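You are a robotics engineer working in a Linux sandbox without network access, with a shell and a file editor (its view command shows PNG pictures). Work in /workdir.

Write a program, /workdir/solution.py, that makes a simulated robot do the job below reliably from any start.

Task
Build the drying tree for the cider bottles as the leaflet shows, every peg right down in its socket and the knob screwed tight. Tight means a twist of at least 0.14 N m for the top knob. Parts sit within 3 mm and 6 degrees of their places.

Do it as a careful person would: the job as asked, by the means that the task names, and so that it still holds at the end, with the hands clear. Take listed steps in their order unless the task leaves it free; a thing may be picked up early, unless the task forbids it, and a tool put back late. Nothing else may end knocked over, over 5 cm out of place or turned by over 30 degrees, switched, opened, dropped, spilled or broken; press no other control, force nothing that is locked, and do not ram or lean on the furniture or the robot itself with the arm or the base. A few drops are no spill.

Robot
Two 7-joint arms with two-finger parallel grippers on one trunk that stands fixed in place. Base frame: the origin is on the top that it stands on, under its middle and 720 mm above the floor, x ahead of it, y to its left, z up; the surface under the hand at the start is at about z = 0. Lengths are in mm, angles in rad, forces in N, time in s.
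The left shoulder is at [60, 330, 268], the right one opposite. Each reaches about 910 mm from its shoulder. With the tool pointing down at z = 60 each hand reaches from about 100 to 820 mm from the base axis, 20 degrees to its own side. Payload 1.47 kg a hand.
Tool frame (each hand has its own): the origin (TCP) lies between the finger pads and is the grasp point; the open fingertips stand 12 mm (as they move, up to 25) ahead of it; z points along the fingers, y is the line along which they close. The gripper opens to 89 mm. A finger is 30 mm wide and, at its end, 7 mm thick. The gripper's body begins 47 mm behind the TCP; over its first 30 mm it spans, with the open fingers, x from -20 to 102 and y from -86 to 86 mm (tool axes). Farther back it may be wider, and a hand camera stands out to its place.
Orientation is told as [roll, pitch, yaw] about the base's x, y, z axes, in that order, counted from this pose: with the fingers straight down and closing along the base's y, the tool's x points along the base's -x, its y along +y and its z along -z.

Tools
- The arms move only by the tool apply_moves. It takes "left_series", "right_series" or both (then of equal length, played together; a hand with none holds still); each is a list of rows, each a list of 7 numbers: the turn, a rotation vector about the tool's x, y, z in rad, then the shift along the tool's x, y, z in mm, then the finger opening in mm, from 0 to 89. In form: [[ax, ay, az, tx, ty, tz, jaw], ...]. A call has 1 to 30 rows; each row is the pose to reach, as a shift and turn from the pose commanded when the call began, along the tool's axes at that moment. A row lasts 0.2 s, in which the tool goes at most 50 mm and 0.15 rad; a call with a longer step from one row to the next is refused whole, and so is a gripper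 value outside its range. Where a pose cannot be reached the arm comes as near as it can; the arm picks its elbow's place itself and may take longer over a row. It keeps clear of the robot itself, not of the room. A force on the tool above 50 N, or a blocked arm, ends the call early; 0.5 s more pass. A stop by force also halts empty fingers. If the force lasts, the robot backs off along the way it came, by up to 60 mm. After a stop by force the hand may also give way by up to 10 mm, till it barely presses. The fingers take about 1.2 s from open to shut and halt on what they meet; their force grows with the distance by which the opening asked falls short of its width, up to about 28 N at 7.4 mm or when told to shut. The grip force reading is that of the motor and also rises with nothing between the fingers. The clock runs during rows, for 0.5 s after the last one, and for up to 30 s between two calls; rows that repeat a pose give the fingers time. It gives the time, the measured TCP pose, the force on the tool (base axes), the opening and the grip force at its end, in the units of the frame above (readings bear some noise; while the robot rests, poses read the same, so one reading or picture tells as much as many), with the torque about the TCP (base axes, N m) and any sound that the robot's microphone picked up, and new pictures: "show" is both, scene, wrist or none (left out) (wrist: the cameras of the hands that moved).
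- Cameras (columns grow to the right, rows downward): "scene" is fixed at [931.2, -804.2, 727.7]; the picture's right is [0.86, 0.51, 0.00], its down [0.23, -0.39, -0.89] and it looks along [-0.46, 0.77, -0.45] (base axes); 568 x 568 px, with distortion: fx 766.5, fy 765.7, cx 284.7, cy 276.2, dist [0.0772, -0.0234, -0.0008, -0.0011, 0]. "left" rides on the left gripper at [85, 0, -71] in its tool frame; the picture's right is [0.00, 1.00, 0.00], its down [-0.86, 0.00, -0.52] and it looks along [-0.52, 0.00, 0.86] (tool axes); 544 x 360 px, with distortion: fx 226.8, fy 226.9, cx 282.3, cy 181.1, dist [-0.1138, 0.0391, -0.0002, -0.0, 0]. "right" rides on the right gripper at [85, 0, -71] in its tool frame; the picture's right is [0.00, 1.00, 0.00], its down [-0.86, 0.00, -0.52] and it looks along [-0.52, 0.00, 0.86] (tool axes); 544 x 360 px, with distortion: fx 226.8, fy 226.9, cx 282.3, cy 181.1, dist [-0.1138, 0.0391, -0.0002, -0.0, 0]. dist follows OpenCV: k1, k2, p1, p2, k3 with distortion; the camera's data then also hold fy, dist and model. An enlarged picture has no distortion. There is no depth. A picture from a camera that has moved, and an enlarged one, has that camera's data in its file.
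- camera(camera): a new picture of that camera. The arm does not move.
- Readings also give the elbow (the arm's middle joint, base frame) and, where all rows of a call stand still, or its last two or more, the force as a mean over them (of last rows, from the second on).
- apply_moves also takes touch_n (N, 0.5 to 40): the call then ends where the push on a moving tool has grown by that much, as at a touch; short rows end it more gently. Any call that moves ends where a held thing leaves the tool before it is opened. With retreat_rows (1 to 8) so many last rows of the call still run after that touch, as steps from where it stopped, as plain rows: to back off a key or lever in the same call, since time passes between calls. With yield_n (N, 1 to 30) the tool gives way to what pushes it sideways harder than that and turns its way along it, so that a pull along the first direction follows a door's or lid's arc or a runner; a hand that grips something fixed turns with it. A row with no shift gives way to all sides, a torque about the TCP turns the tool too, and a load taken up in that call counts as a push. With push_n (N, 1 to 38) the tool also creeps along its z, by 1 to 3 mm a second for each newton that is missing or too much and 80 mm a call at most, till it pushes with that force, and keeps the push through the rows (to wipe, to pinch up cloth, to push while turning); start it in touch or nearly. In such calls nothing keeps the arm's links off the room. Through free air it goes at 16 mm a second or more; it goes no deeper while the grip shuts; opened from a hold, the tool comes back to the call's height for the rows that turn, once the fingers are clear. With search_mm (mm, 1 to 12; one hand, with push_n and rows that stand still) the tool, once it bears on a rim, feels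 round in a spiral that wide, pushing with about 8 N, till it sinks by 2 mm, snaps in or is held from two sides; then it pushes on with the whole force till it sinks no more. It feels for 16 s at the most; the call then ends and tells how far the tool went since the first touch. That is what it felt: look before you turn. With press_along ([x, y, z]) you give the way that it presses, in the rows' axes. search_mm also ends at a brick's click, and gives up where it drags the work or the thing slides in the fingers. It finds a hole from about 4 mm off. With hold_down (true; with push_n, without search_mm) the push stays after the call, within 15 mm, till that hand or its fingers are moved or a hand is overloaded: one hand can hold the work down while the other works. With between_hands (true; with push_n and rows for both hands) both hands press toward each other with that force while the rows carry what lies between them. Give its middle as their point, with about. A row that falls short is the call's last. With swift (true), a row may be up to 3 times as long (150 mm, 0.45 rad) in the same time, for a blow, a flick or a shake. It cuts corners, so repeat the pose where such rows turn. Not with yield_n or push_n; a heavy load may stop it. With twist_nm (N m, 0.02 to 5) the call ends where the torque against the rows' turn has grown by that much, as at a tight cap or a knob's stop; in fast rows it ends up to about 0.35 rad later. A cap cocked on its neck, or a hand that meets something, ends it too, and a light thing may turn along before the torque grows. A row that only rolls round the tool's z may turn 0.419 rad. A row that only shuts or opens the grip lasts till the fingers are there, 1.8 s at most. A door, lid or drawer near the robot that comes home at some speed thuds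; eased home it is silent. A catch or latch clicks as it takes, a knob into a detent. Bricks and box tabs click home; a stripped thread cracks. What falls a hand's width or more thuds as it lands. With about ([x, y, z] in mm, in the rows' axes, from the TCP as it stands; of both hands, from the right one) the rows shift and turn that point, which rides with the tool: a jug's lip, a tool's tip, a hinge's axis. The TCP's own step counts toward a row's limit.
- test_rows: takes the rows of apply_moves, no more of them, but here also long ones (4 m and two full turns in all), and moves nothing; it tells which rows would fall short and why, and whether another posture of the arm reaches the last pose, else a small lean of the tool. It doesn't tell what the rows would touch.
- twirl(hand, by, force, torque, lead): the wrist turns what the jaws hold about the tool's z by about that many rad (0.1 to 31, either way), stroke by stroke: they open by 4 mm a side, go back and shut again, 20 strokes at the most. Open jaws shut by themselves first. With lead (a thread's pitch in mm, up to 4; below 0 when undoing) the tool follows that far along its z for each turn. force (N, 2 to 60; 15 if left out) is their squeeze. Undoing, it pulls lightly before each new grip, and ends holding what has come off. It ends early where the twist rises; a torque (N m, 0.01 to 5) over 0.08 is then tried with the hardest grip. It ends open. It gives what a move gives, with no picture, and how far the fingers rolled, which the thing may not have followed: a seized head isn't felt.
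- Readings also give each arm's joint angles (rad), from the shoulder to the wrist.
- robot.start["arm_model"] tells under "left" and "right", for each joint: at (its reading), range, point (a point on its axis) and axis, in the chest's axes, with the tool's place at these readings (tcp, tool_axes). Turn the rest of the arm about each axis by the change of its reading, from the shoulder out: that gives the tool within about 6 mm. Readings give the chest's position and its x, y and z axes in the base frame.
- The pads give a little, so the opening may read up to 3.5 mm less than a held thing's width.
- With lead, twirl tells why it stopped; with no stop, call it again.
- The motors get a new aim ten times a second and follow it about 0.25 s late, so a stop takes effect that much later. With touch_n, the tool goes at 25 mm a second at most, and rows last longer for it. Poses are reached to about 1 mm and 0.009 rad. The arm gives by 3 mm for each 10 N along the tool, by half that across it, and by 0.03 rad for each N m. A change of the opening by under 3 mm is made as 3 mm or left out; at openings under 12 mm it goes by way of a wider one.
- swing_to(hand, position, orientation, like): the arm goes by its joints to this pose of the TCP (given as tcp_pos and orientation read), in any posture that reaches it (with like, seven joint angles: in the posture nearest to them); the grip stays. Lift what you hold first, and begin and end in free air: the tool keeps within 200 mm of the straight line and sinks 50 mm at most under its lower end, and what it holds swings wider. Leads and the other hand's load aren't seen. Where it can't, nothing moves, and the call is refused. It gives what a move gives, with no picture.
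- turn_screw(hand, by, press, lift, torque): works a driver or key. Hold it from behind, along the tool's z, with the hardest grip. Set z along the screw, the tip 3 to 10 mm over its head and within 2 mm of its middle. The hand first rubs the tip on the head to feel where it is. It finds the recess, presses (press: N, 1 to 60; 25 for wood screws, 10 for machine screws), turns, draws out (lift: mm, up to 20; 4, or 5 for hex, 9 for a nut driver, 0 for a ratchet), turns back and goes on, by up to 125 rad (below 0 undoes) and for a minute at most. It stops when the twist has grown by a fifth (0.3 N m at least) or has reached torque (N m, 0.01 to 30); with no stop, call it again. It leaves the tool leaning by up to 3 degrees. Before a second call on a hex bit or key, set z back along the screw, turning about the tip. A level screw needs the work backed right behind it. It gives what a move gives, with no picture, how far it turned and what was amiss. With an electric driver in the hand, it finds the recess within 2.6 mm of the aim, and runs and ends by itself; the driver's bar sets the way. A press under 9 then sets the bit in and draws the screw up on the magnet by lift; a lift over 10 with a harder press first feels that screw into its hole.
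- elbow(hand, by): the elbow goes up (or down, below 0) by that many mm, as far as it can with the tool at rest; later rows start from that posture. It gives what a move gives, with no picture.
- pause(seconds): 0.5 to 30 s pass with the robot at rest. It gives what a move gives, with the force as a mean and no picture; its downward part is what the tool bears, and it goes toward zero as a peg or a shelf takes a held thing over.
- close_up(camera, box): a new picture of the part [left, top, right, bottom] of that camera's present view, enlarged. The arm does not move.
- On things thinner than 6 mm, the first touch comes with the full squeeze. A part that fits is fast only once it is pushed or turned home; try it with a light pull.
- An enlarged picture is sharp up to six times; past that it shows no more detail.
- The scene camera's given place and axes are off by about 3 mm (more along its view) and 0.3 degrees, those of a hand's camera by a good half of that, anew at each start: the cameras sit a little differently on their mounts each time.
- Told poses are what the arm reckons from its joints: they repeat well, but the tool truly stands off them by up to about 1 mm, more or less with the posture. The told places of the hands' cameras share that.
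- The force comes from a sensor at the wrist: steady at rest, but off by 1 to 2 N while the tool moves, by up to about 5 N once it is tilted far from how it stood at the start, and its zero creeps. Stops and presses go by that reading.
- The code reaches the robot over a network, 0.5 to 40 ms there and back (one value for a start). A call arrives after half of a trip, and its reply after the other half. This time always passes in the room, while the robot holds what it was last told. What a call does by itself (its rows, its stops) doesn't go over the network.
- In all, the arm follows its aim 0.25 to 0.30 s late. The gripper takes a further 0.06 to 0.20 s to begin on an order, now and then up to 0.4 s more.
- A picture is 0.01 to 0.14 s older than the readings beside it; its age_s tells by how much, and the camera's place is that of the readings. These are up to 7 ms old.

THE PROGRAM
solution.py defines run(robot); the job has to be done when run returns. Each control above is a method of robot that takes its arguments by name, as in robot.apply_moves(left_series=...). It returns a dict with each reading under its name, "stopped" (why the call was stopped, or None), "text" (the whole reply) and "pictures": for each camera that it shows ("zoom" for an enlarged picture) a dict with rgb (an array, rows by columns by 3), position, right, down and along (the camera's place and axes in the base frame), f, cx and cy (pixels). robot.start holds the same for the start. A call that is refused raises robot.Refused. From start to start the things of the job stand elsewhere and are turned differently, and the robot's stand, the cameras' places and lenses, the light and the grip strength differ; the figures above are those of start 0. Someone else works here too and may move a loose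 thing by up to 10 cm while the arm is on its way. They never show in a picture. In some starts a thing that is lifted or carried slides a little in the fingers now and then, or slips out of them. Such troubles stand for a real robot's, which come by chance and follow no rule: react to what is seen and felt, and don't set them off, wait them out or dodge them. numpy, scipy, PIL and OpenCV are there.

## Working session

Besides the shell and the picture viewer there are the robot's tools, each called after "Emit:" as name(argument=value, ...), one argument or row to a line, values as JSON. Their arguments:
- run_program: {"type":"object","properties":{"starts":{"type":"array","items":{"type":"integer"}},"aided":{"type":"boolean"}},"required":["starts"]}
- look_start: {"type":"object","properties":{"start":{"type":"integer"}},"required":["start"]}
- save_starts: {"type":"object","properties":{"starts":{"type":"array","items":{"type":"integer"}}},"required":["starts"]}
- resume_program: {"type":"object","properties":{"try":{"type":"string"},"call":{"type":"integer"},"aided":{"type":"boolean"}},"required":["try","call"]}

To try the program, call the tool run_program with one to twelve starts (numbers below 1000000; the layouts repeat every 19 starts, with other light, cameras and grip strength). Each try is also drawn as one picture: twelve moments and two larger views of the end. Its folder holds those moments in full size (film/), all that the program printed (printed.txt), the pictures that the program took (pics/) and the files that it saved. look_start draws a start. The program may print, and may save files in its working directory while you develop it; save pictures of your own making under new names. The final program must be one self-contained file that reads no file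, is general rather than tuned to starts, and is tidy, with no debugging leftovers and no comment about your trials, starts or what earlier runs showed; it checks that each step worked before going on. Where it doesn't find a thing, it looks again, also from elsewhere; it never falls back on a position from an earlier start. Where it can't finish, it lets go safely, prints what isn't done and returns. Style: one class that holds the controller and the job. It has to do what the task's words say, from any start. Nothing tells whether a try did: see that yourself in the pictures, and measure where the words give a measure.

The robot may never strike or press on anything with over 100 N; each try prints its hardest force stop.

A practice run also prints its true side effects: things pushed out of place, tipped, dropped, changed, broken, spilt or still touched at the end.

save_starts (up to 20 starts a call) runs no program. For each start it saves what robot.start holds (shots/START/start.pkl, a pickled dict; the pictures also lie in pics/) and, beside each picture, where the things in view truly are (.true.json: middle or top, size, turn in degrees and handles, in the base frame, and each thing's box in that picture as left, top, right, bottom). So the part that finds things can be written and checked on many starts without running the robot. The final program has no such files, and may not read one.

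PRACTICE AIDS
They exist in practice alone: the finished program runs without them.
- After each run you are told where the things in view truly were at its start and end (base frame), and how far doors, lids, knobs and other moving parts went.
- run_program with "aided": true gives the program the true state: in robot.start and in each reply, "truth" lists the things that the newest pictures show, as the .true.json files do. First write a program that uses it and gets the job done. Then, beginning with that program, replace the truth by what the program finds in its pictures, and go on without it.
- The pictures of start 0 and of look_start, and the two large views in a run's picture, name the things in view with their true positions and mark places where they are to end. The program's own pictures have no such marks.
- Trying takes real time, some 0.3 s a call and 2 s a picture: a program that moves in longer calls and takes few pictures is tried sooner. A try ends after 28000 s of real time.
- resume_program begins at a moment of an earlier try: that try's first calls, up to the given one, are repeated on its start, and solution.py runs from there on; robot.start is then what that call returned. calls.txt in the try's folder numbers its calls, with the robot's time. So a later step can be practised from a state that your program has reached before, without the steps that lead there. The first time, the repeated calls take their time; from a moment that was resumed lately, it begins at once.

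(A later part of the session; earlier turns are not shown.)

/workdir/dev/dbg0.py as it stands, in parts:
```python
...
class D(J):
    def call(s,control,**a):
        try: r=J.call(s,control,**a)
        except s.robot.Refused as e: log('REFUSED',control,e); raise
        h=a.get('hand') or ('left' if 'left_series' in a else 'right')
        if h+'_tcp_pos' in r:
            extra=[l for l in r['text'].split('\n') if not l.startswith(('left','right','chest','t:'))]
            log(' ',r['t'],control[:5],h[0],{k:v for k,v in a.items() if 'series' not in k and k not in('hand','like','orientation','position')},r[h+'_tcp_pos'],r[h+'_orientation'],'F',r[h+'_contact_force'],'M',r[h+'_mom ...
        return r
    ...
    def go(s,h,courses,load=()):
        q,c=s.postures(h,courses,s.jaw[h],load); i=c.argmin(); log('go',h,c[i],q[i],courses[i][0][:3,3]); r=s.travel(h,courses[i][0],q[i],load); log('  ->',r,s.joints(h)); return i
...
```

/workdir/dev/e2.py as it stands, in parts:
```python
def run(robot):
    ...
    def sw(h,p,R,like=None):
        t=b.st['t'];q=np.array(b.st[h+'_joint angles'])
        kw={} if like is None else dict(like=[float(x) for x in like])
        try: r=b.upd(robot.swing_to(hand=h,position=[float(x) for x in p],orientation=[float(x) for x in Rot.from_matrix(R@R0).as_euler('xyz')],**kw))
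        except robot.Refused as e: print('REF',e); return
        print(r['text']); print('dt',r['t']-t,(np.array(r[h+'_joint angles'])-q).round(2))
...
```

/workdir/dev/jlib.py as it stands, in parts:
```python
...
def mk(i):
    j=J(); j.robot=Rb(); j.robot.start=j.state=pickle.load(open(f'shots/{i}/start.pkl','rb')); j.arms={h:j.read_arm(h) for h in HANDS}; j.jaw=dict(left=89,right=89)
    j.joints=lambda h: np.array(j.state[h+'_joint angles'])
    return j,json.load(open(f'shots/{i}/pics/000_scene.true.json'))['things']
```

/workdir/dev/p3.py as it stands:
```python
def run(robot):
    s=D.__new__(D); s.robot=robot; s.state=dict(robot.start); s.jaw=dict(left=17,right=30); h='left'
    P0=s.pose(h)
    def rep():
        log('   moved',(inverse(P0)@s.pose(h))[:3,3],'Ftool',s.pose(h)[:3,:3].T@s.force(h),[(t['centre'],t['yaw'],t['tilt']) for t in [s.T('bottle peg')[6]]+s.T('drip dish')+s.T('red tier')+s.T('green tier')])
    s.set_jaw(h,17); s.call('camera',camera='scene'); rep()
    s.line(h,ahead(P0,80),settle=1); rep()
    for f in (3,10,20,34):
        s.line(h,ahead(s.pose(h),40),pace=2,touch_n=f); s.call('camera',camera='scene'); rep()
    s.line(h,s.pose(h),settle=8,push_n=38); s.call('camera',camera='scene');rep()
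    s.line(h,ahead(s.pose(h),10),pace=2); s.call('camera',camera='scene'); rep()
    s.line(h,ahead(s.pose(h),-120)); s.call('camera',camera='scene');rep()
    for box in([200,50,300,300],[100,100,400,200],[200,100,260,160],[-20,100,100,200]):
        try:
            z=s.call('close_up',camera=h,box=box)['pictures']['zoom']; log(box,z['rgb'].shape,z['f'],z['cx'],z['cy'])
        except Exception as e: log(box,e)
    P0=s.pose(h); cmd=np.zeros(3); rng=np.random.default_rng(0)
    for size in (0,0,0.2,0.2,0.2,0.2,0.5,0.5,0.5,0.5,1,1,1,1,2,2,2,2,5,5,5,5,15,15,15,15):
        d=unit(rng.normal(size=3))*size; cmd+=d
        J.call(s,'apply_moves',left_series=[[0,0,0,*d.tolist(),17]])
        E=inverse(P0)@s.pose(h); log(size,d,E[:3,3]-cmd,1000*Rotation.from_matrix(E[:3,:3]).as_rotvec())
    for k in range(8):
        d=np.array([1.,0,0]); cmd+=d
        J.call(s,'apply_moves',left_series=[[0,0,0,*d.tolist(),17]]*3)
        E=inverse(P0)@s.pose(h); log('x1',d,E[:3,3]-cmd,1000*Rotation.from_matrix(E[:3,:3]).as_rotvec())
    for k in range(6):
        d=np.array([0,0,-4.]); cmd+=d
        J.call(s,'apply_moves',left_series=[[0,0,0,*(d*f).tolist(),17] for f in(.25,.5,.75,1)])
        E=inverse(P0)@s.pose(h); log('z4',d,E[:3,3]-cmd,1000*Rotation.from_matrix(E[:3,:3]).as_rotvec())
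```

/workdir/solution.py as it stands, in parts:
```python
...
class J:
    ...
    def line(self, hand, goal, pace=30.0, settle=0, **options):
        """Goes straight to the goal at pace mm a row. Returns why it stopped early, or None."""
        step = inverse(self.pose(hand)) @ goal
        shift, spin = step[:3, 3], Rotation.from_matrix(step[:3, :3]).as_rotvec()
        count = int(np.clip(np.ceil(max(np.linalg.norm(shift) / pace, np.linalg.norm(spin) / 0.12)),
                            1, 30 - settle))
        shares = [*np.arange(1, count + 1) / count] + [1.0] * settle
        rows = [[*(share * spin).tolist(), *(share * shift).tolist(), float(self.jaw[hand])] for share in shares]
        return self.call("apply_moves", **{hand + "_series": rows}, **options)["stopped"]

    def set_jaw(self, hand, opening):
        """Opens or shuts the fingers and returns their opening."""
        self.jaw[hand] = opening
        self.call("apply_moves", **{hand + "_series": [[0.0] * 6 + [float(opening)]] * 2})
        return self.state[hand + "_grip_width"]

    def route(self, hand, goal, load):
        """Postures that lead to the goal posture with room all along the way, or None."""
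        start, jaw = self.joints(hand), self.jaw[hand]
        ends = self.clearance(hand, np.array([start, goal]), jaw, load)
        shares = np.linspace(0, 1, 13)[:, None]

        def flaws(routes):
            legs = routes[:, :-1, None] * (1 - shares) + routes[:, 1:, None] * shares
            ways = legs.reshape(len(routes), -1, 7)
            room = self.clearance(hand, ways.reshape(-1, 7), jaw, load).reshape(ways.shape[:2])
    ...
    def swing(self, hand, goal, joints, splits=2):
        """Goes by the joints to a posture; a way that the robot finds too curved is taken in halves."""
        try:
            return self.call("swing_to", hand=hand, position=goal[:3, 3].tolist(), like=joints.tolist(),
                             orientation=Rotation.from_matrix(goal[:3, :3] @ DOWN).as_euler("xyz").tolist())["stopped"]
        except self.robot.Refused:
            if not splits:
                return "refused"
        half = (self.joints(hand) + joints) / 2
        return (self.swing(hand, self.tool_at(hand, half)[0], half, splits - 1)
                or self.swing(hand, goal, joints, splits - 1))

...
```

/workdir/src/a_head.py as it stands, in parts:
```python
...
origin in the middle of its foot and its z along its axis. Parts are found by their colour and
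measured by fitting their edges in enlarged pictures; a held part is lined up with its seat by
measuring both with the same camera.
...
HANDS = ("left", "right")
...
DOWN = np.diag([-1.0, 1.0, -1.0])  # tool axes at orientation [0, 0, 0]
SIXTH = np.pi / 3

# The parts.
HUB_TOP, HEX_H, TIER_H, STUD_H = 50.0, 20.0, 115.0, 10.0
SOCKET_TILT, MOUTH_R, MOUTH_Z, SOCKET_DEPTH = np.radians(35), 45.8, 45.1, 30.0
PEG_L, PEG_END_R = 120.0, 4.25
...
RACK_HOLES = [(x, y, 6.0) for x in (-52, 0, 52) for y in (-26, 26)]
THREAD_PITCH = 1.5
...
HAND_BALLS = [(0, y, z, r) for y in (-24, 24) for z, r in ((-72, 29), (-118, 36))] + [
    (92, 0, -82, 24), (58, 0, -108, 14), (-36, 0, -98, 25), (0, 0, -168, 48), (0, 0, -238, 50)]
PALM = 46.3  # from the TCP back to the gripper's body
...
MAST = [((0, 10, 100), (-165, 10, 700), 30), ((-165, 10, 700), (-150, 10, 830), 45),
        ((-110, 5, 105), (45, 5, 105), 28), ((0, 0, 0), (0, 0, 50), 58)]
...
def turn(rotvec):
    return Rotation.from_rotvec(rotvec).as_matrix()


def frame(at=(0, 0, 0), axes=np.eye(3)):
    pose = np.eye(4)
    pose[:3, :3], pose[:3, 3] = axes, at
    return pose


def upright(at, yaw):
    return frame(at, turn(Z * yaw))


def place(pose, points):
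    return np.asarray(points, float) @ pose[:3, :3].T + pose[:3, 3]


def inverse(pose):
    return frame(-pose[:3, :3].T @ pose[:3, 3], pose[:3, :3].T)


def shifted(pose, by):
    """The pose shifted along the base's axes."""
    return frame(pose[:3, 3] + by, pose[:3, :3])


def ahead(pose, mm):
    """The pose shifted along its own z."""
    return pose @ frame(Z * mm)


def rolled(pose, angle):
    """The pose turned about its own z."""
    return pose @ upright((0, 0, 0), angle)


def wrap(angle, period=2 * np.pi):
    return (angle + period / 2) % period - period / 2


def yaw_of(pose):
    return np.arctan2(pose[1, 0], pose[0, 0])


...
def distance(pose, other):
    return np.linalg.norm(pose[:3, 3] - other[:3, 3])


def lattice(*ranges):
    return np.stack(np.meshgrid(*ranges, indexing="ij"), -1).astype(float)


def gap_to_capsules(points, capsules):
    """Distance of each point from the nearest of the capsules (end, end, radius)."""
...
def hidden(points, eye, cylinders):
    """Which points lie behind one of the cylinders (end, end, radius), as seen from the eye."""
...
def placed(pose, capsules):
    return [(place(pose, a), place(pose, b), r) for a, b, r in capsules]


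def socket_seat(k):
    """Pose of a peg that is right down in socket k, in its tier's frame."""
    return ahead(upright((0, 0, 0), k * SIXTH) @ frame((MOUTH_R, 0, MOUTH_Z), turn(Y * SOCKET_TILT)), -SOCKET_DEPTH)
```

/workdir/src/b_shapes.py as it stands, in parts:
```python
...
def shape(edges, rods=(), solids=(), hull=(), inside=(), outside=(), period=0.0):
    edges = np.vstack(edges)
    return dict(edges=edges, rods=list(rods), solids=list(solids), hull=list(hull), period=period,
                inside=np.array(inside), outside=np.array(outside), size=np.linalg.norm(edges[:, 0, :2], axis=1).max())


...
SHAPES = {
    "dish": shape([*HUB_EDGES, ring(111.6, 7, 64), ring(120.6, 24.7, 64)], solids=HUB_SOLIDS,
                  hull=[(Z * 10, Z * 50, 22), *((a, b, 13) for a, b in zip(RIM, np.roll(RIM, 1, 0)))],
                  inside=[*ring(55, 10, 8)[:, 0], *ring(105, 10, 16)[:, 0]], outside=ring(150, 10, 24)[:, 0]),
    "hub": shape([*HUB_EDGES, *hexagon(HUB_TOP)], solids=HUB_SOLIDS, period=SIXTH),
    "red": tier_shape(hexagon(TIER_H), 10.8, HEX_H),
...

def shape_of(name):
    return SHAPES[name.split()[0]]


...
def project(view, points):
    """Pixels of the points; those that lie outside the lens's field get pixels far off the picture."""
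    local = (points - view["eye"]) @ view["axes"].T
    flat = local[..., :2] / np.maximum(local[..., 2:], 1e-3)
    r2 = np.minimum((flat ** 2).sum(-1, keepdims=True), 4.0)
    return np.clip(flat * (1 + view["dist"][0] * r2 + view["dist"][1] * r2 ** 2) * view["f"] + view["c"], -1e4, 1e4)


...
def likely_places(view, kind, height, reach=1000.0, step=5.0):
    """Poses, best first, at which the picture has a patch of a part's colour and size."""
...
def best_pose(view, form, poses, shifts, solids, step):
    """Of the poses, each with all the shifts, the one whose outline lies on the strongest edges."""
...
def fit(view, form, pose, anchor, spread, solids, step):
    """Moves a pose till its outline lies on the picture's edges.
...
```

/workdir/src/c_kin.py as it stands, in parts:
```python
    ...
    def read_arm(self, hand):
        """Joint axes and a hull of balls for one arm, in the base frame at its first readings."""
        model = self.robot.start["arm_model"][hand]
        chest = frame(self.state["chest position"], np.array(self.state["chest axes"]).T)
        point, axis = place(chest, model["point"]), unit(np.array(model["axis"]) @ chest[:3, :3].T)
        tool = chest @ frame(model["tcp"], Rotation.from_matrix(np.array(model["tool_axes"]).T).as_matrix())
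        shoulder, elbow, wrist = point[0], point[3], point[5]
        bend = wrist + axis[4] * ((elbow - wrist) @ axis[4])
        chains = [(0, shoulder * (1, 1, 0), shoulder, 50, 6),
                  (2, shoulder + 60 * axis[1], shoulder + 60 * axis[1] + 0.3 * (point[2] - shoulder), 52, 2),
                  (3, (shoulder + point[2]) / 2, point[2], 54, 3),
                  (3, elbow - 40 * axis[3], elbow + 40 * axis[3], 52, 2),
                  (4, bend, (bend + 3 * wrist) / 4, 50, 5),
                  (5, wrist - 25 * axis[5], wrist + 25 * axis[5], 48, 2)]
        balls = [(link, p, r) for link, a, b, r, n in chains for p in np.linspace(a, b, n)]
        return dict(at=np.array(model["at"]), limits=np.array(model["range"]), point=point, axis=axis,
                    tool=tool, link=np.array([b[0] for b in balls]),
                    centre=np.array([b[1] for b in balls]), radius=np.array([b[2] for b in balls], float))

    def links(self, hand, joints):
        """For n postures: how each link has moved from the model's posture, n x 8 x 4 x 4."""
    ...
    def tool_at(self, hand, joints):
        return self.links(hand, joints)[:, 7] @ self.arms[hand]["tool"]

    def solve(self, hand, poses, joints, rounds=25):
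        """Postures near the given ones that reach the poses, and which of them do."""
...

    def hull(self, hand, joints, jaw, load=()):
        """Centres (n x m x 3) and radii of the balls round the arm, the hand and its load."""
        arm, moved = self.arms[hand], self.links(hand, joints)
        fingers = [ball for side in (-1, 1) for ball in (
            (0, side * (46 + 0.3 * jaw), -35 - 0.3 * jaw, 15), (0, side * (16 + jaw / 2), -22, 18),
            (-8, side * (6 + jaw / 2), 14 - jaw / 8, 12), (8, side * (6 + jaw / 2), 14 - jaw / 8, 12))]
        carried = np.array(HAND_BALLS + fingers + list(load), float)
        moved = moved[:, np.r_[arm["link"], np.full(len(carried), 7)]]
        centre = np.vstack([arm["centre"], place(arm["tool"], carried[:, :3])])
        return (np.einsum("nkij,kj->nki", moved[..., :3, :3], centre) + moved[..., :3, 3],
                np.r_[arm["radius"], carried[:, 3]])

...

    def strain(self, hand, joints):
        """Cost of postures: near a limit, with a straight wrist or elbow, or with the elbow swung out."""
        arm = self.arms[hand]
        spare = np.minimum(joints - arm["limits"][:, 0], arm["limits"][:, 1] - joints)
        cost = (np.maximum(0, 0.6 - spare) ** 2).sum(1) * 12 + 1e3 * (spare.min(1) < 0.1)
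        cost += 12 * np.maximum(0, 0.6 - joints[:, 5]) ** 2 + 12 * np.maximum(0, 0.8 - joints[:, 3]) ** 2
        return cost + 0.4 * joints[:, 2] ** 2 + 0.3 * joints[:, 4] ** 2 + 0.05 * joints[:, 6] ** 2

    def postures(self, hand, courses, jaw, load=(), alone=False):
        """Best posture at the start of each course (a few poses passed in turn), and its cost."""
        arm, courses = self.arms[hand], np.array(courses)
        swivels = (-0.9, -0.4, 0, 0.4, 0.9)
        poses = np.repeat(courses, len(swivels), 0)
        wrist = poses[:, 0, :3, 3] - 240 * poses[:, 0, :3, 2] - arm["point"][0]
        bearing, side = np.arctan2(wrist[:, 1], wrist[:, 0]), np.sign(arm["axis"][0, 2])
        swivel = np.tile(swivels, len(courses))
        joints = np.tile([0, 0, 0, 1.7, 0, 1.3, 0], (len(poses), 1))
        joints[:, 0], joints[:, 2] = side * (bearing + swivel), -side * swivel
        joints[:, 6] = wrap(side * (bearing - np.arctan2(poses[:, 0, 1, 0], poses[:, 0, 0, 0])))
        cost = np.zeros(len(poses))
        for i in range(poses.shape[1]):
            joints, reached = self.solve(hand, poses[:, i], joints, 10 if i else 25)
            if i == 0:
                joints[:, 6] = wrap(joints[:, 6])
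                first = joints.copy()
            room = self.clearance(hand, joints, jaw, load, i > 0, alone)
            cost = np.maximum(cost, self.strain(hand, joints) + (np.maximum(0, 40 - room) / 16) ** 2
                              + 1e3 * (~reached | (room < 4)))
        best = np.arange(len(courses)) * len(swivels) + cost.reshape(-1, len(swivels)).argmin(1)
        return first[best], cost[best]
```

```bash
cd /workdir; python3 - <<'E'
import pickle,numpy as np
np.set_printoptions(suppress=True,precision=3,linewidth=200)
for i in range(19):
    d=pickle.load(open(f'/workdir/shots/{i}/start.pkl','rb'))
    print(i,[(p['model'],p['f'],p['dist'].tolist(),p['rgb'].shape[:2]) for k,p in d['pictures'].items() if k!='right'],d['left_tcp_pos'],d['right_tcp_pos'],d['chest position'])
E
cat > src/c_class.py <<'E'

# ---------------------------------------------------------------------- grips

PEGS = [f"peg {i}" for i in range(12)]
ROLLS = np.arange(12) * np.pi / 6
TILTS = (0.0, -0.3, 0.3, -0.6, 0.6)  # between the tool and a part's axis, for when a straight grip is out of reach
# For each kind of part: the TCP's height on it, its width there and the opening to come with.
GRIPS = {"red": (100, 42, 89), "green": (100, 42, 89), "knob": (38, 36.7, 70), "peg": (105, 12, 36)}
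# How far above its seat a part first meets what it goes on.
ENTRY = {"red": HEX_H, "green": HEX_H, "knob": STUD_H, "peg": SOCKET_DEPTH}
# Where a hand looks when something is missing.
SURVEY = [("right", (250, -100, 0)), ("left", (550, 250, 0)), ("left", (300, 100, 0)), ("left", (300, 600, 0)),
          ("right", (500, -200, 0)), ("left", (750, 450, 0)), ("right", (650, 0, 0)), ("right", (250, -450, 0))]


def kind_of(name):
    return name.split()[0]


def grip_on(name, tilt, roll=0.0):
    """Pose of the tool that grips a part, in the part's frame. The knob is taken by its flats."""
    return upright(Z * GRIPS[kind_of(name)][0], roll + np.pi / 12 * (name == "knob")) @ frame(axes=turn(Y * tilt) @ DOWN)


def palm_on_peg(tilt):
    """Pose of the tool whose palm lies on a peg's top, in the peg's frame."""
    return ahead(frame(Z * (PEG_L + PEG_END_R * abs(np.tan(tilt))), turn(Y * tilt) @ DOWN), PALM)


class BottleTree:
    """The controller and the job. A step that fails raises RuntimeError and is then tried afresh."""

    def __init__(self, robot):
        self.robot, self.state = robot, dict(robot.start)
        self.jaw = dict.fromkeys(HANDS, 89.0)
        self.arms = {hand: self.read_arm(hand) for hand in HANDS}
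        self.mount = {camera: np.zeros(3) for camera in (*HANDS, "scene")}  # errors of the cameras' told places
        self.lens = {hand: (self.view(hand, robot.start["pictures"][hand]), self.pose(hand)) for hand in HANDS}
        self.missing = ["dish", "red", "green", "knob", "rack 0", "rack 1"]
        # Each part's holder (the table, a hand or another part) and its pose on that holder.
        self.parts = {name: ("table", frame(Z * -5000)) for name in self.missing}
        self.parts.update({peg: (f"rack {i // 6}", frame(RACK_HOLES[i % 6])) for i, peg in enumerate(PEGS)})
        self.ground = {}  # where each part was last seen on the table
        self.at_work = None
        self.dice = np.random.default_rng(0)

    # ------------------------------------------------------------------ where things are

    def where(self, name):
        if name == "table":
            return np.eye(4)
        if name in HANDS:
            return self.pose(name)
        holder, local = self.parts[name]
        return self.where(holder) @ local

    def note(self, name, pose, holder=None):
        holder = holder or self.parts[name][0]
        self.parts[name] = holder, inverse(self.where(holder)) @ pose

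    def lowest(self, name):
        """The part at the bottom of the stack that this one is in."""
        holder = self.parts[name][0]
        return self.lowest(holder) if holder in self.parts else name

    def on(self, holder):
        return [name for name in self.parts if self.parts[name][0] == holder]

    def capsules(self, which, skip):
        """The hulls or the solids of all parts but those to skip."""
        return [capsule for name in self.parts if name not in skip
                for capsule in placed(self.where(name), shape_of(name)[which])]

    def clear_ground(self):
        """Strips of table, from the dish to the other parts, on which nothing unknown stands."""
        if "dish" not in self.ground:
            return []
        dish = self.ground["dish"][:3, 3] * (1, 1, 0)
        return [(dish, dish, 130)] + [
            (dish, point * (1, 1, 0), 60) for name, pose in self.ground.items()
            for point in place(pose, RACK_HOLES if kind_of(name) == "rack" else [(0, 0, 0)])]
E
python3 - <<'E'
s=open('/workdir/src/c_kin.py').read()
a=s.index("        shoulder, elbow, wrist = point[0]"); b=s.index("        balls = [(link")
s=s[:a]+'''        shoulder, elbow, wrist, side = point[0], point[3], point[5], np.sign(axis[0, 2])
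        bend, bulge = wrist + axis[4] * ((elbow - wrist) @ axis[4]), shoulder + 60 * side * axis[1]
        chains = [(0, shoulder * (1, 1, 0), shoulder, 50, 6),
                  (2, bulge, bulge + 0.3 * (point[2] - shoulder), 52, 2),
                  (3, (shoulder + point[2]) / 2, point[2], 54, 3),
                  (3, elbow - 55 * axis[3], elbow + 55 * axis[3], 52, 3),
                  (4, bend, (bend + 3 * wrist) / 4, 50, 5),
                  (5, wrist - 30 * axis[5], wrist + 30 * axis[5], 50, 2)]
'''+s[b:]
s=s.replace("tool=tool, link=","tool=tool, side=side, link=")
s=s.replace('''tool = chest @ frame(model["tcp"], Rotation.from_matrix(np.array(model["tool_axes"]).T).as_matrix())''','''tool = chest @ frame(model["tcp"], Rotation.from_matrix(np.transpose(model["tool_axes"])).as_matrix())''')
a=s.index("    def hull("); b=s.index("    def strain(")
s=s[:a]+'''    def hull(self, hand, joints, loaded=True):
        """Centres (n x m x 3) and radii of the balls round the arm, the hand, its fingers and its load."""
        arm, jaw, moved = self.arms[hand], self.jaw[hand], self.links(hand, joints)
        load = [capsule for name in self.on(hand) if loaded
                for capsule in placed(self.parts[name][1], shape_of(name)["hull"])]
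        if self.on(hand):
            jaw = self.state[hand + "_grip_width"]
        carried = np.array(HAND_BALLS + [ball for side in (-1, 1) for ball in (
            (0, side * (46 + 0.3 * jaw), -35 - 0.3 * jaw, 15), (0, side * (16 + jaw / 2), -22, 18),
            (-8, side * (6 + jaw / 2), 14 - jaw / 8, 12), (8, side * (6 + jaw / 2), 14 - jaw / 8, 12))] + [
            (*p, r + 2) for a, b, r in load for p in np.linspace(a, b, int(np.linalg.norm(b - a) / 22) + 2)], float)
        moved = moved[:, np.r_[arm["link"], np.full(len(carried), 7)]]
        centre = np.vstack([arm["centre"], place(arm["tool"], carried[:, :3])])
        return (np.einsum("nkij,kj->nki", moved[..., :3, :3], centre) + moved[..., :3, 3],
                np.r_[arm["radius"], carried[:, 3]])

    def balls(self, hand, joints=None):
        """The hull of an arm as capsules."""
        centres, radii = self.hull(hand, self.joints(hand) if joints is None else joints)
        return [(p, p, r) for centre in centres for p, r in zip(centre, radii)]

    def clearance(self, hand, joints, working=None, alone=False):
        """Least room round the arm in each posture.

        The part it is working on doesn't count, and the fingers then need less room. Alone, only the
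        other arm's column counts.
        """
        centre, radius = self.hull(hand, joints, not working)
        link = self.arms[hand]["link"]
        column, elbow, fingers = (link == 0).sum(), np.argmax(link == 4) - 3, len(link) + len(HAND_BALLS)
        other = self.balls(HANDS[hand == "left"])
        apart = gap_to_capsules(centre[:, column:], MAST + other[:column if alone else None]) - radius[column:]
        folded = np.linalg.norm(centre[:, len(link):, None] - centre[:, None, :elbow], axis=3) - radius[:elbow]
        outer = centre[:, elbow:]
        room = np.minimum(gap_to_capsules(outer, self.capsules("hull", [working, *self.on(hand)])),
                          self.room_over_table(outer)) - radius[elbow:]
        if working:
            room[:, fingers - elbow:] *= 3
        return np.minimum(np.minimum(apart.min(1), room.min(1)), (folded.min(2) - radius[len(link):]).min(1))

    def room_over_table(self, points):
        """Room above the table. Away from the parts, where the leaflet may lean, it counts as filled."""
        height, aside = points[..., 2], gap_to_capsules(points * (1, 1, 0), self.clear_ground())
        return np.minimum(height, np.maximum(height - 280, 0.5 * height - 0.87 * aside + 25))

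'''+s[b:]
a=s.index("    def postures(")
s=s[:a]+'''    def postures(self, hand, courses, working=None, alone=False):
        """For each course (a few poses passed in turn): its best postures and their cost."""
        arm, courses = self.arms[hand], np.array(courses)
        swivels = (-0.9, -0.4, 0, 0.4, 0.9)
        poses = np.repeat(courses, len(swivels), 0)
        wrist = poses[:, 0, :3, 3] - 240 * poses[:, 0, :3, 2] - arm["point"][0]
        bearing, swivel = np.arctan2(wrist[:, 1], wrist[:, 0]), np.tile(swivels, len(courses))
        joints = np.tile([0, 0, 0, 1.7, 0, 1.3, 0], (len(poses), 1))
        joints[:, 0], joints[:, 2] = arm["side"] * (bearing + swivel), -arm["side"] * swivel
        joints[:, 6] = wrap(arm["side"] * (bearing - np.arctan2(poses[:, 0, 1, 0], poses[:, 0, 0, 0])))
        cost, passed = np.zeros(len(poses)), []
        for i in range(poses.shape[1]):
            joints, reached = self.solve(hand, poses[:, i], joints, 10 if i else 20)
            if i == 0:
                joints[:, 6] = wrap(joints[:, 6])
            room = self.clearance(hand, joints, working if i else None, alone)
            cost = np.maximum(cost, self.strain(hand, joints) + (np.maximum(0, 40 - room) / 16) ** 2
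                              + NO_WAY * (~reached | (room < 4)))
            passed.append(joints)
        best = np.arange(len(courses)) * len(swivels) + cost.reshape(-1, len(swivels)).argmin(1)
        return np.stack(passed, 1)[best], cost[best]
'''
s=s.replace("1e3 * (spare.min(1) < 0.1)","NO_WAY * (spare.min(1) < 0.1)")
open('/workdir/src/c_kin.py','w').write(s)
s=open('/workdir/src/a_head.py').read()
s=s.replace("SIXTH = np.pi / 3\n","SIXTH = np.pi / 3\nNO_WAY = 1e3  # the cost of what can't be reached\n")
open('/workdir/src/a_head.py','w').write(s)
s=open('/workdir/src/b_shapes.py').read()
s=s.replace('''def shape_of(name):
    return SHAPES[name.split()[0]]''','''def kind_of(name):
    return name.split()[0]


def shape_of(name):
    return SHAPES[kind_of(name)]''')
open('/workdir/src/b_shapes.py','w').write(s)
s=open('/workdir/src/c_class.py').read()
s=s.replace('''def kind_of(name):
    return name.split()[0]


''','')
open('/workdir/src/c_class.py','w').write(s)
E
cat > src/d_move.py <<'E'

    # ------------------------------------------------------------------ moving

    def call(self, control, **arguments):
        reply = getattr(self.robot, control)(**arguments)
        self.state.update(reply)
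        return reply

    def pose(self, hand):
        axes = Rotation.from_euler("xyz", self.state[hand + "_orientation"]).as_matrix() @ DOWN
        return frame(self.state[hand + "_tcp_pos"], axes)

    def joints(self, hand):
        return np.array(self.state[hand + "_joint angles"])

    def line(self, hand, goal, pace=30.0, settle=1, **options):
        """Goes straight to the goal at pace mm a row. Returns why it stopped early, or None."""
        step = inverse(self.pose(hand)) @ goal
        shift, spin = step[:3, 3], Rotation.from_matrix(step[:3, :3]).as_rotvec()
        count = int(np.clip(np.ceil(max(np.linalg.norm(shift) / pace, np.linalg.norm(spin) / 0.12)), 1, 30 - settle))
        shares = [*np.arange(1, count + 1) / count] + [1.0] * settle
        rows = [[*(share * spin).tolist(), *(share * shift).tolist(), float(self.jaw[hand])] for share in shares]
        stopped = self.call("apply_moves", **{hand + "_series": rows}, **options)["stopped"]
        self.check_load(hand)
        return stopped

    def move(self, hand, goal, **options):
        """A straight move that has to get there."""
        stopped = self.line(hand, goal, **options)
        if stopped or distance(self.pose(hand), goal) > 8:
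            raise RuntimeError(f"the {hand} hand did not get through ({stopped or 'out of reach'})")

    def set_jaw(self, hand, opening):
        """Opens or shuts the fingers and returns their opening."""
        self.jaw[hand] = opening
        self.call("apply_moves", **{hand + "_series": [[0.0] * 6 + [float(opening)]] * 2})
        return self.state[hand + "_grip_width"]

    def route(self, hand, goal):
        """Postures that lead to the goal posture with room all along the way, or None."""
        start, limits = self.joints(hand), self.arms[hand]["limits"]
        ends = self.clearance(hand, np.array([start, goal]))
        shares = np.linspace(0, 1, 13)[:, None]

        def flaws(routes):
            legs = routes[:, :-1, None] * (1 - shares) + routes[:, 1:, None] * shares
            ways = legs.reshape(len(routes), -1, 7)
            room = self.clearance(hand, ways.reshape(-1, 7)).reshape(ways.shape[:2])
            gone = np.cumsum(np.linalg.norm(np.diff(ways, axis=1, prepend=ways[:, :1]), axis=2), 1)
            wanted = np.minimum(35, np.minimum(ends[0] - 4 + 25 * gone, ends[1] - 4 + 25 * (gone[:, -1:] - gone)))
            return np.maximum(0, wanted - room).max(1) + 0.5 * gone[:, -1], (wanted - room).max(1)

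        routes, best_cost = np.linspace(start, goal, 4)[None], np.inf
        for attempt in range(10):
            cost, lack = flaws(routes)
            if cost.min() < best_cost:
                best, best_cost, best_lack = routes[cost.argmin()], cost.min(), lack[cost.argmin()]
            if best_lack <= 0:
                return best[1:] if attempt else best[-1:]
            routes = np.repeat(best[None], 24, 0)
            spread = self.dice.uniform(0.1, 1, (24, 1, 1)) * (0.4, 0.4, 0.2, 0.4, 0.3, 0.4, 0.5)
            routes[:, 1:3] += spread * (self.dice.normal(size=(24, 1, 7)) + 0.6 * self.dice.normal(size=(24, 2, 7)))
            routes[:, 1:3] = np.clip(routes[:, 1:3], limits[:, 0] + 0.15, limits[:, 1] - 0.15)
        return best[1:] if best_lack < 12 else None

    def swing(self, hand, goal, joints, splits=3):
        """Goes by the joints to a posture; a way that the robot finds too curved is taken in halves."""
        angles = Rotation.from_matrix(goal[:3, :3] @ DOWN).as_euler("xyz")
        try:
            stopped = self.call("swing_to", hand=hand, position=goal[:3, 3].tolist(), orientation=angles.tolist(),
                                like=joints.tolist())["stopped"]
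        except self.robot.Refused as refusal:
            if not splits:
                raise RuntimeError(f"the {hand} arm can't swing there ({refusal})") from refusal
            half = (self.joints(hand) + joints) / 2
            self.swing(hand, self.tool_at(hand, half)[0], half, splits - 1)
            self.swing(hand, goal, joints, splits - 1)
        else:
            self.check_load(hand)
            if stopped:
                raise RuntimeError(f"the {hand} arm was stopped ({stopped})")

    def travel(self, hand, courses, joints, cost):
        """Takes the hand through free air to the start of the cheapest course it finds a way to."""
        cost = cost + 0.1 * np.linalg.norm(joints[:, 0] - self.joints(hand), axis=1)
        for i in np.argsort(cost)[:4]:
            route = self.route(hand, joints[i, 0]) if cost[i] < NO_WAY else None
            if route is not None:
                for via in route[:-1]:
                    self.swing(hand, self.tool_at(hand, via)[0], via)
                self.swing(hand, courses[i][0], route[-1])
                return i
        raise RuntimeError(f"the {hand} arm finds no free way")

    def make_way(self, hand, others):
        """Parks an arm high on its own side, well clear of the other arm's balls."""
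        arm, courses = self.arms[hand], []
        for bearing in -arm["side"] * np.radians((45, 70, 20, 95, 120)):
            at = arm["point"][0] * (1, 1, 0) + turn(Z * bearing) @ (320, 0, 420)
            courses.append([frame(at, turn(Z * (bearing + np.pi)) @ DOWN)])
        joints, cost = self.postures(hand, courses)
        centre, radius = self.hull(hand, np.vstack([joints[:, 0], self.joints(hand)]))
        room = np.minimum((gap_to_capsules(centre, others) - radius).min(1), 50)
        if self.at_work == hand or room[-1] < room.max() - 5:
            self.travel(hand, courses, joints, cost - room[:-1] + 0.5 * np.arange(len(courses)))

    def approach(self, hand, courses, working=None, extra=0.0):
        """Takes the hand to the start of the best of the courses and returns which that is."""
        joints, cost = self.postures(hand, courses, working, alone=True)
        if cost.min() < NO_WAY:
            self.make_way(HANDS[hand == "left"], self.balls(hand, joints[(cost + extra).argmin()]))
            self.at_work = hand
            joints, cost = self.postures(hand, courses, working)
        return self.travel(hand, courses, joints, cost + extra)
E
cat > src/e_see.py <<'E'

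    # ------------------------------------------------------------------ seeing

    def view(self, camera, picture):
        axes = Rotation.from_matrix([picture["right"], picture["down"], picture["along"]]).as_matrix()
        return dict(camera=camera, axes=axes, eye=picture["position"] + self.mount[camera] @ axes,
                    f=np.array([picture["f"], picture.get("fy", picture["f"])]),
                    c=np.array([picture["cx"], picture["cy"]]), dist=picture.get("dist", (0, 0)),
                    image=cv2.GaussianBlur(picture["rgb"].astype(np.float32) / 255, (0, 0), 0.7))

    def wide(self, camera):
        return self.view(camera, self.call("camera", camera=camera)["pictures"][camera])

    def zoom(self, hand, names, margin=15.0, form=None):
        """An enlarged picture of the parts, with a margin round them."""
        lens, tool = self.lens[hand]
        points = np.vstack([place(self.where(name), (form or shape_of(name))["edges"][:, 0]) for name in names])
        points = (points[:, None] + margin * np.vstack([np.eye(3), -np.eye(3)])).reshape(-1, 3)
        size = np.array(lens["image"].shape[1::-1])
        pixels = np.clip(project(lens, place(tool @ inverse(self.pose(hand)), points)), 0, size)
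        half = np.maximum(np.ptp(pixels, axis=0) / 2, size / 10)
        middle = np.clip((pixels.min(0) + pixels.max(0)) / 2, half, size - half)
        corners = np.clip([middle - half, middle + half], 0, size).astype(int)
        return self.view(hand, self.call("close_up", camera=hand, box=corners.ravel().tolist())["pictures"]["zoom"])

    def screens(self, view, name):
        """The solids that may hide a part in a view: the other parts, the fingers and the other arm."""
        solids = self.capsules("solids", [name])
        for hand in HANDS:
            if hand != view["camera"]:
                solids += [(p - 0.8 * r * Z, p + 0.8 * r * Z, r) for p, _, r in self.balls(hand)]
                continue
            half = self.state[hand + "_grip_width"] / 2
            tip = 25 - 13 * (half / 44.5) ** 2
            solids += placed(self.pose(hand), [rod for side in (-1, 1) for rod in (
                *(((x, side * (half + 5), tip - 40), (x, side * (half + 5), tip + 1), 6.5) for x in (-10, 0, 10)),
                *(((x, side * (half + 12), tip - 60), (x, side * (half + 10), tip - 6), 7) for x in (-9, 9)),
                ((0, side * (half + 22), tip - 32), (0, side * 45, -65), 19))])
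        return solids

    def standing(self, name):
        """A part's pose, set upright at the height of what it stands on."""
        pose = self.where(name)
        height = {"dish": HUB_TOP, "red": HUB_TOP + TIER_H, "green": HUB_TOP + 2 * TIER_H}.get(self.parts[name][0], 0)
        return upright((*pose[:2, 3], height), yaw_of(pose))

    def measure(self, view, name, span=14.0, form=None, rise=1.5):
        """Looks for a standing part within span of where it is thought to be and notes its pose."""
        form, pose, solids = form or shape_of(name), self.standing(name), self.screens(view, name)
        step = max(1.5, span / 8)
        steps, play = np.arange(-span, span + 0.1, step), form["period"] / 2 if form["period"] <= SIXTH else span / 90
        turns = np.linspace(-play, play, 2 * int(np.ceil(play * form["size"] / step / 1.5)) + 1)
        found = best_pose(view, form, [rolled(pose, angle) for angle in turns],
                          lattice(steps, steps, (0,)).reshape(-1, 3), solids, step)
        sway = 0.003 if self.parts[name][0] == "table" else 0.008
        found, share = fit(view, form, found, found, (5, 5, rise, sway, sway, 0.1), solids, step)
        if share < 0.5:
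            return False
        self.note(name, rolled(found, wrap(yaw_of(found) - yaw_of(pose), form["period"] or np.pi)
                               + yaw_of(pose) - yaw_of(found)))
        if self.parts[name][0] == "table":
            self.ground[name] = found
        return True

    def measure_lean(self, view, peg):
        """Notes how a peg leans in its rack."""
        rack, local = self.parts[peg]
        pose, solids = self.where(rack) @ frame(np.round(local[:3, 3] / 26) * 26 * (1, 1, 0) + 6 * Z), self.screens(view, peg)
        pivot = ahead(pose, 12)
        leans = lattice(*[np.linspace(-0.1, 0.1, 9)] * 2, (0,)).reshape(-1, 3)
        for poses in ([pose], [pivot @ frame(axes=turn(lean)) @ frame(Z * -12) for lean in leans]):
            found = best_pose(view, SHAPES["peg"], poses, np.zeros((1, 3)), solids, 2.0)
            found, share = fit(view, SHAPES["peg"], found, pivot, (0.5, 0.5, 0.3, 0.02, 0.02, 1e-3), solids, 2.0)
            if share > 0.45:
                self.note(peg, found)
                return
        self.note(peg, pose)

    def measure_load(self, view, hand):
        """Notes how the held part sits in the fingers: it may have slid and turned between the pads."""
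        name, = self.on(hand)
        form, pose, tool, solids = shape_of(name), self.where(name), self.pose(hand), self.screens(view, name)
        spread = (1.5, 1, 5, 0.01, 0.05, 0.02)
        found, share = fit(view, form, pose, tool, spread, solids, 2.0)
        poses = [tool @ frame(axes=turn(Y * angle)) @ self.parts[name][1] for angle in np.arange(-0.3, 0.31, 0.025)]
        shifts = lattice((-6, -4, -2, 0, 2, 4, 6), (0,), np.arange(-16, 17, 2)).reshape(-1, 3) @ tool[:3, :3].T
        slid, its_share = fit(view, form, best_pose(view, form, poses, shifts, solids, 2.0), tool, spread, solids, 2.0)
        if its_share > share + 0.08:
            found, share = slid, its_share
        if share > 0.35:
            self.note(name, found)
        return share > 0.35

    def spot(self, hand):
        """Looks for the missing parts in all that a hand's camera sees."""
        view = self.wide(hand)
        for name in list(self.missing):
            last = self.where(name)
            for pose in self.candidates(view, name):
                period = shape_of(name)["period"]
                self.note(name, rolled(pose, yaw_of(last) - yaw_of(pose) + wrap(yaw_of(pose) - yaw_of(last), np.pi)
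                                       * (period > SIXTH)))
                if self.measure(self.zoom(hand, [name], 25), name, 24):
                    self.missing.remove(name)
                    break
            else:
                self.note(name, last)

    def candidates(self, view, name):
        """Where a view suggests a missing part is, leaving out the other parts' places and the robot."""
        taken = [self.where(other) for other in self.on("table") if other not in self.missing]
        robot = [solid for solid in self.screens(view, name) if solid[0][2] > 150] + MAST
        return [pose for pose in likely_places(view, kind_of(name), 0.0)
                if all(distance(pose, other) > 60 for other in taken)
                and not hidden(place(pose, [Z * 25]), view["eye"], robot)[0]]

    def hover(self, hand, point, height):
        """Brings a hand's camera over a point, or to its side where that is out of reach."""
        offsets = [(side, roll) for side in (0, -130, 130, -260, 260) for roll in ROLLS]
        courses = [[frame(point, turn(Z * roll) @ DOWN) @ frame((-50, side, -height))] for side, roll in offsets]
        self.approach(hand, courses, extra=np.array([abs(side) / 60 for side, _ in offsets]))

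    def find(self, hands=HANDS):
        """Looks for the missing parts: from where the hands are, where the scene camera suggests, and all over."""
        for hand in hands:
            if self.missing:
                self.spot(hand)
        if not self.missing:
            return
        scene = self.wide("scene")
        hints = [pose[:3, 3] for name in self.missing for pose in self.candidates(scene, name)[:1]]
        for hand, point in [("left" if point[1] > 0 else "right", point) for point in hints] + SURVEY:
            try:
                self.hover(hand, point, 390)
            except RuntimeError:
                continue
            self.spot(hand)
            if not self.missing:
                return
        raise RuntimeError("not found: " + ", ".join(self.missing))

    def sight(self, hand, name):
        """Measures a part, or the rack that it stands in, from where the hand is. Says whether it was there."""
        holder = self.parts[name][0]
        if kind_of(holder) != "rack":
            return self.measure(self.zoom(hand, [name]), name)
        view = self.zoom(hand, [name, holder], 8)
        if not self.measure(view, holder):
            return False
        self.measure_lean(view, name)
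        return True

    def inspect(self, hand, name):
        """Measures a part from above, searching for it if it has been moved."""
        for _ in range(3):
            lowest = self.lowest(name)
            if lowest in self.missing:
                self.find([hand])
            height = max([place(self.where(other), Z * 130)[2] for other in self.parts if self.lowest(other) == lowest])
            self.hover(hand, self.where(name)[:3, 3] * (1, 1, 0), height + (150 if self.on(hand) else 100))
            if self.sight(hand, name) and (name != "dish" or self.read_hub(hand)):
                return
            self.missing.append(lowest)
        raise RuntimeError(f"can't make out the {name}")

    def read_hub(self, hand):
        """Measures how the dish's spigot is turned."""
        dish = self.where("dish")
        if not self.measure(self.zoom(hand, ["dish"], 8, SHAPES["hub"]), "dish", 4.5, SHAPES["hub"]):
            return False
        self.note("dish", rolled(dish, yaw_of(self.where("dish")) - yaw_of(dish)))
        return True

    def calibrate(self, hand):
        """Finds the error of a hand camera's told place from the dish, seen with the hand rolled three ways."""
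        for _ in range(3):
            above = self.where("dish")[:3, 3] * (1, 1, 0) + 230 * Z
            courses = [[frame(above, turn(Z * (roll + by)) @ DOWN) for by in (0, 1.6, 3.2)] for roll in ROLLS]
            rows, places = [], []
            for pose in courses[self.approach(hand, courses)]:
                self.move(hand, pose)
                view = self.zoom(hand, ["dish"], 8)
                if not self.measure(view, "dish", rise=10):
                    self.inspect(hand, "dish")
                    break
                rows.append(np.hstack([-view["axes"].T, np.eye(3)[:, :2]]))
                places.append(self.where("dish")[:3, 3])
            else:
                rows, places = np.vstack(rows), np.hstack(places)
                errors = np.linalg.lstsq(rows, places, rcond=None)[0]
                if abs(rows @ errors - places).max() < 1.5 and np.linalg.norm(errors[:3]) < 8:
                    self.mount[hand] += errors[:3]
                    return
        raise RuntimeError(f"the {hand} camera's measurements disagree")
E
cat > src/f_job.py <<'E'

    # ------------------------------------------------------------------ handling parts

    def check_load(self, hand):
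        for name in self.on(hand):
            if abs(self.state[hand + "_grip_width"] - GRIPS[kind_of(name)][1]) > 4:
                self.note(name, self.where(name), "table")
                raise RuntimeError(f"the {name} slipped out of the {hand} hand")

    def pick_courses(self, name, pose, tilt):
        return [[ahead(pose, up) @ grip_on(name, tilt, roll) for up in (85, 0, 140)] for roll in ROLLS]

    def put_courses(self, name, seats, grip, tilt):
        last = palm_on_peg(tilt) if name in PEGS else grip
        return [[ahead(seat, ENTRY[kind_of(name)] + 45) @ grip, seat @ grip, seat @ last] for seat in seats]

    def efforts(self, hand, name, poses, putting):
        """For each pose and tilt: the cost of taking the part from there, or of putting it there."""
        courses = [course for pose in poses for tilt in TILTS for course in (
            self.put_courses(name, [rolled(pose, roll) for roll in ROLLS], grip_on(name, tilt), tilt) if putting
            else self.pick_courses(name, pose, tilt))]
        jaw, self.jaw[hand] = self.jaw[hand], GRIPS[kind_of(name)][2]
        cost = self.postures(hand, courses, name, alone=True)[1]
        self.jaw[hand] = jaw
        return cost.reshape(len(poses), len(TILTS), -1).min(2) + 5 * np.abs(TILTS)

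    def choose(self, name, seat, hands=HANDS):
        """The hand and the tilt that suit both where a part is and where it goes."""
        cost = np.array([self.efforts(hand, name, [self.where(name)], False)[0]
                         + self.efforts(hand, name, [seat], True)[0] for hand in hands])
        if cost.min() >= NO_WAY:
            raise RuntimeError(f"the {name} or its place is out of reach")
        hand, tilt = np.unravel_index(cost.argmin(), cost.shape)
        return hands[hand], TILTS[tilt]

    def fetch(self, hand, name, tilt):
        """Picks a part up. It is measured on the way down, in case it has been moved."""
        width, opening = GRIPS[kind_of(name)][1:]
        self.set_jaw(hand, opening)
        pose = self.where(name)
        grip = grip_on(name, tilt, ROLLS[self.approach(hand, self.pick_courses(name, pose, tilt), name)])
        for up in (85, 45):
            self.move(hand, ahead(self.where(name), up) @ grip)
            if not self.sight(hand, name):
                self.missing.append(self.lowest(name))
                raise RuntimeError(f"the {name} is not where it was")
        if kind_of(name) == "peg":
            grip = inverse(self.where(name)) @ place_on_axis(self.where(name), self.where(self.parts[name][0])) @ grip
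        self.move(hand, ahead(self.where(name), 40) @ grip, settle=0)
        self.move(hand, self.where(name) @ grip, pace=5, touch_n=6)
        if abs(self.set_jaw(hand, 0) - width) > 3:
            raise RuntimeError(f"the fingers missed the {name}")
        self.note(name, self.where(name), hand)
        self.parts[name] = hand, shifted(self.parts[name][1], -Y * place(self.parts[name][1], Z * GRIPS[kind_of(name)][0]))
        self.move(hand, shifted(self.pose(hand), 35 * Z), pace=10, settle=0)
        self.move(hand, shifted(self.pose(hand), 105 * Z))

    def bring(self, hand, name, base, seats, tilt):
        """Lines the held part up just over one of the seats on the base, and returns that seat."""
        for _ in range(3):
            grip, last = inverse(self.parts[name][1]), self.where(base)
            courses = self.put_courses(name, [last @ seat for seat in seats], grip, tilt)
            chosen = self.approach(hand, courses, name)
            self.move(hand, courses[chosen][0])
            seat = seats[chosen]
            for _ in range(4):
                view = self.zoom(hand, [name, base], 10)
                self.measure_load(view, hand)
                if not self.measure(view, base) or distance(last, self.where(base)) > 12:
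                    break
                off = (inverse(self.where(base) @ seat) @ self.where(name))[:3, 3] - ENTRY[kind_of(name)] * Z
                self.move(hand, ahead(self.where(base) @ seat, ENTRY[kind_of(name)] + 8) @ inverse(self.parts[name][1]))
                if np.linalg.norm(off[:2]) < 2.5 and off[2] < 15:
                    return self.where(base) @ seat
            self.move(hand, courses[chosen][0])
            self.inspect(hand, base)
        raise RuntimeError(f"can't line up the {name} with the {base}")

    def lower(self, hand, name, seat, push):
        """Takes the held part down to its seat till it pushes so hard. Returns how far it is still to go."""
        self.line(hand, ahead(seat, -2 - push / 3) @ inverse(self.parts[name][1]), pace=2, touch_n=push)
        return (inverse(seat) @ self.where(name))[2, 3]

    def release(self, hand, name, holder, pose):
        """Lets go of a part that sits at this pose and draws the hand off along its axis."""
        self.note(name, pose, holder)
        self.set_jaw(hand, GRIPS[kind_of(name)][2])
        self.move(hand, shifted(self.pose(hand), 85 * pose[:3, 2]))

    def set_down(self, hand, name):
        """Stands the held tier or knob on a free part of the table."""
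        dish = self.where("dish")[:3, 3]
        spots = np.array([dish + share * (pose[:3, 3] - dish) for pose in self.ground.values()
                          for share in (0.6, 0.7, 0.8, 0.9, 1.0)]) * (1, 1, 0)
        room = gap_to_capsules(spots + 20 * Z, self.capsules("hull", [name])) - shape_of(name)["size"]
        spots = spots[(room > 15) & (np.linalg.norm(spots - dish, axis=1) > 140)]
        spots = spots[self.efforts(hand, name, [frame(spot) for spot in spots], False)[:, 0].argsort()[:3]]
        seats, grip = [upright(spot, roll) for spot in spots for roll in ROLLS], inverse(self.parts[name][1])
        seat = seats[self.approach(hand, [[ahead(seat, up) @ grip for up in (85, 0)] for seat in seats], name)]
        self.move(hand, ahead(seat, 25) @ grip)
        self.lower(hand, name, seat, 4)
        self.release(hand, name, "table", seat)

    # ------------------------------------------------------------------ the job

    def put_tier(self, name, base, seat):
        """Sets a tier on the spigot of the base."""
        hand, tilt = self.choose(name, self.where(base) @ seat)
        self.fetch(hand, name, tilt)
        seat = self.bring(hand, name, base, [rolled(seat, k * SIXTH) for k in range(6)], tilt)
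        if self.lower(hand, name, seat, 10) > 4:
            self.move(hand, shifted(self.pose(hand), 60 * Z))
            raise RuntimeError(f"the {name} tier does not go on its spigot")
        self.release(hand, name, base, seat)
        if not self.measure(self.zoom(hand, [name]), name, 6, rise=10) or abs(self.where(name)[2, 3] - seat[2, 3]) > 2.5:
            raise RuntimeError(f"the {name} tier is not right down")

    def put_peg(self, peg, tier, k, hand):
        """Sets a peg in a socket with the fingers and presses it home with the palm."""
        hand, tilt = self.choose(peg, self.where(tier) @ socket_seat(k), [hand])
        self.fetch(hand, peg, tilt)
        seat = self.bring(hand, peg, tier, [rolled(socket_seat(k), roll) for roll in ROLLS], tilt)
        short = self.lower(hand, peg, seat, 12)
        if short > SOCKET_DEPTH - 6:
            self.move(hand, shifted(self.pose(hand), 60 * seat[:3, 2]))
            raise RuntimeError(f"the {peg} does not go into its socket")
        self.note(peg, seat, tier)
        self.set_jaw(hand, 24)
        self.press_home(hand, peg, seat, tilt, max(short, 0))

    def press_home(self, hand, peg, seat, tilt, short):
        """Presses on a peg's top with the palm, and feels how far it still stands out."""
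        palm = palm_on_peg(tilt)

        def height():
            return (inverse(seat) @ self.pose(hand) @ inverse(palm))[2, 3]

        self.move(hand, ahead(seat, short + 25) @ palm, settle=0)
        for _ in range(3):
            self.line(hand, ahead(seat, -6) @ palm, pace=3, touch_n=10)
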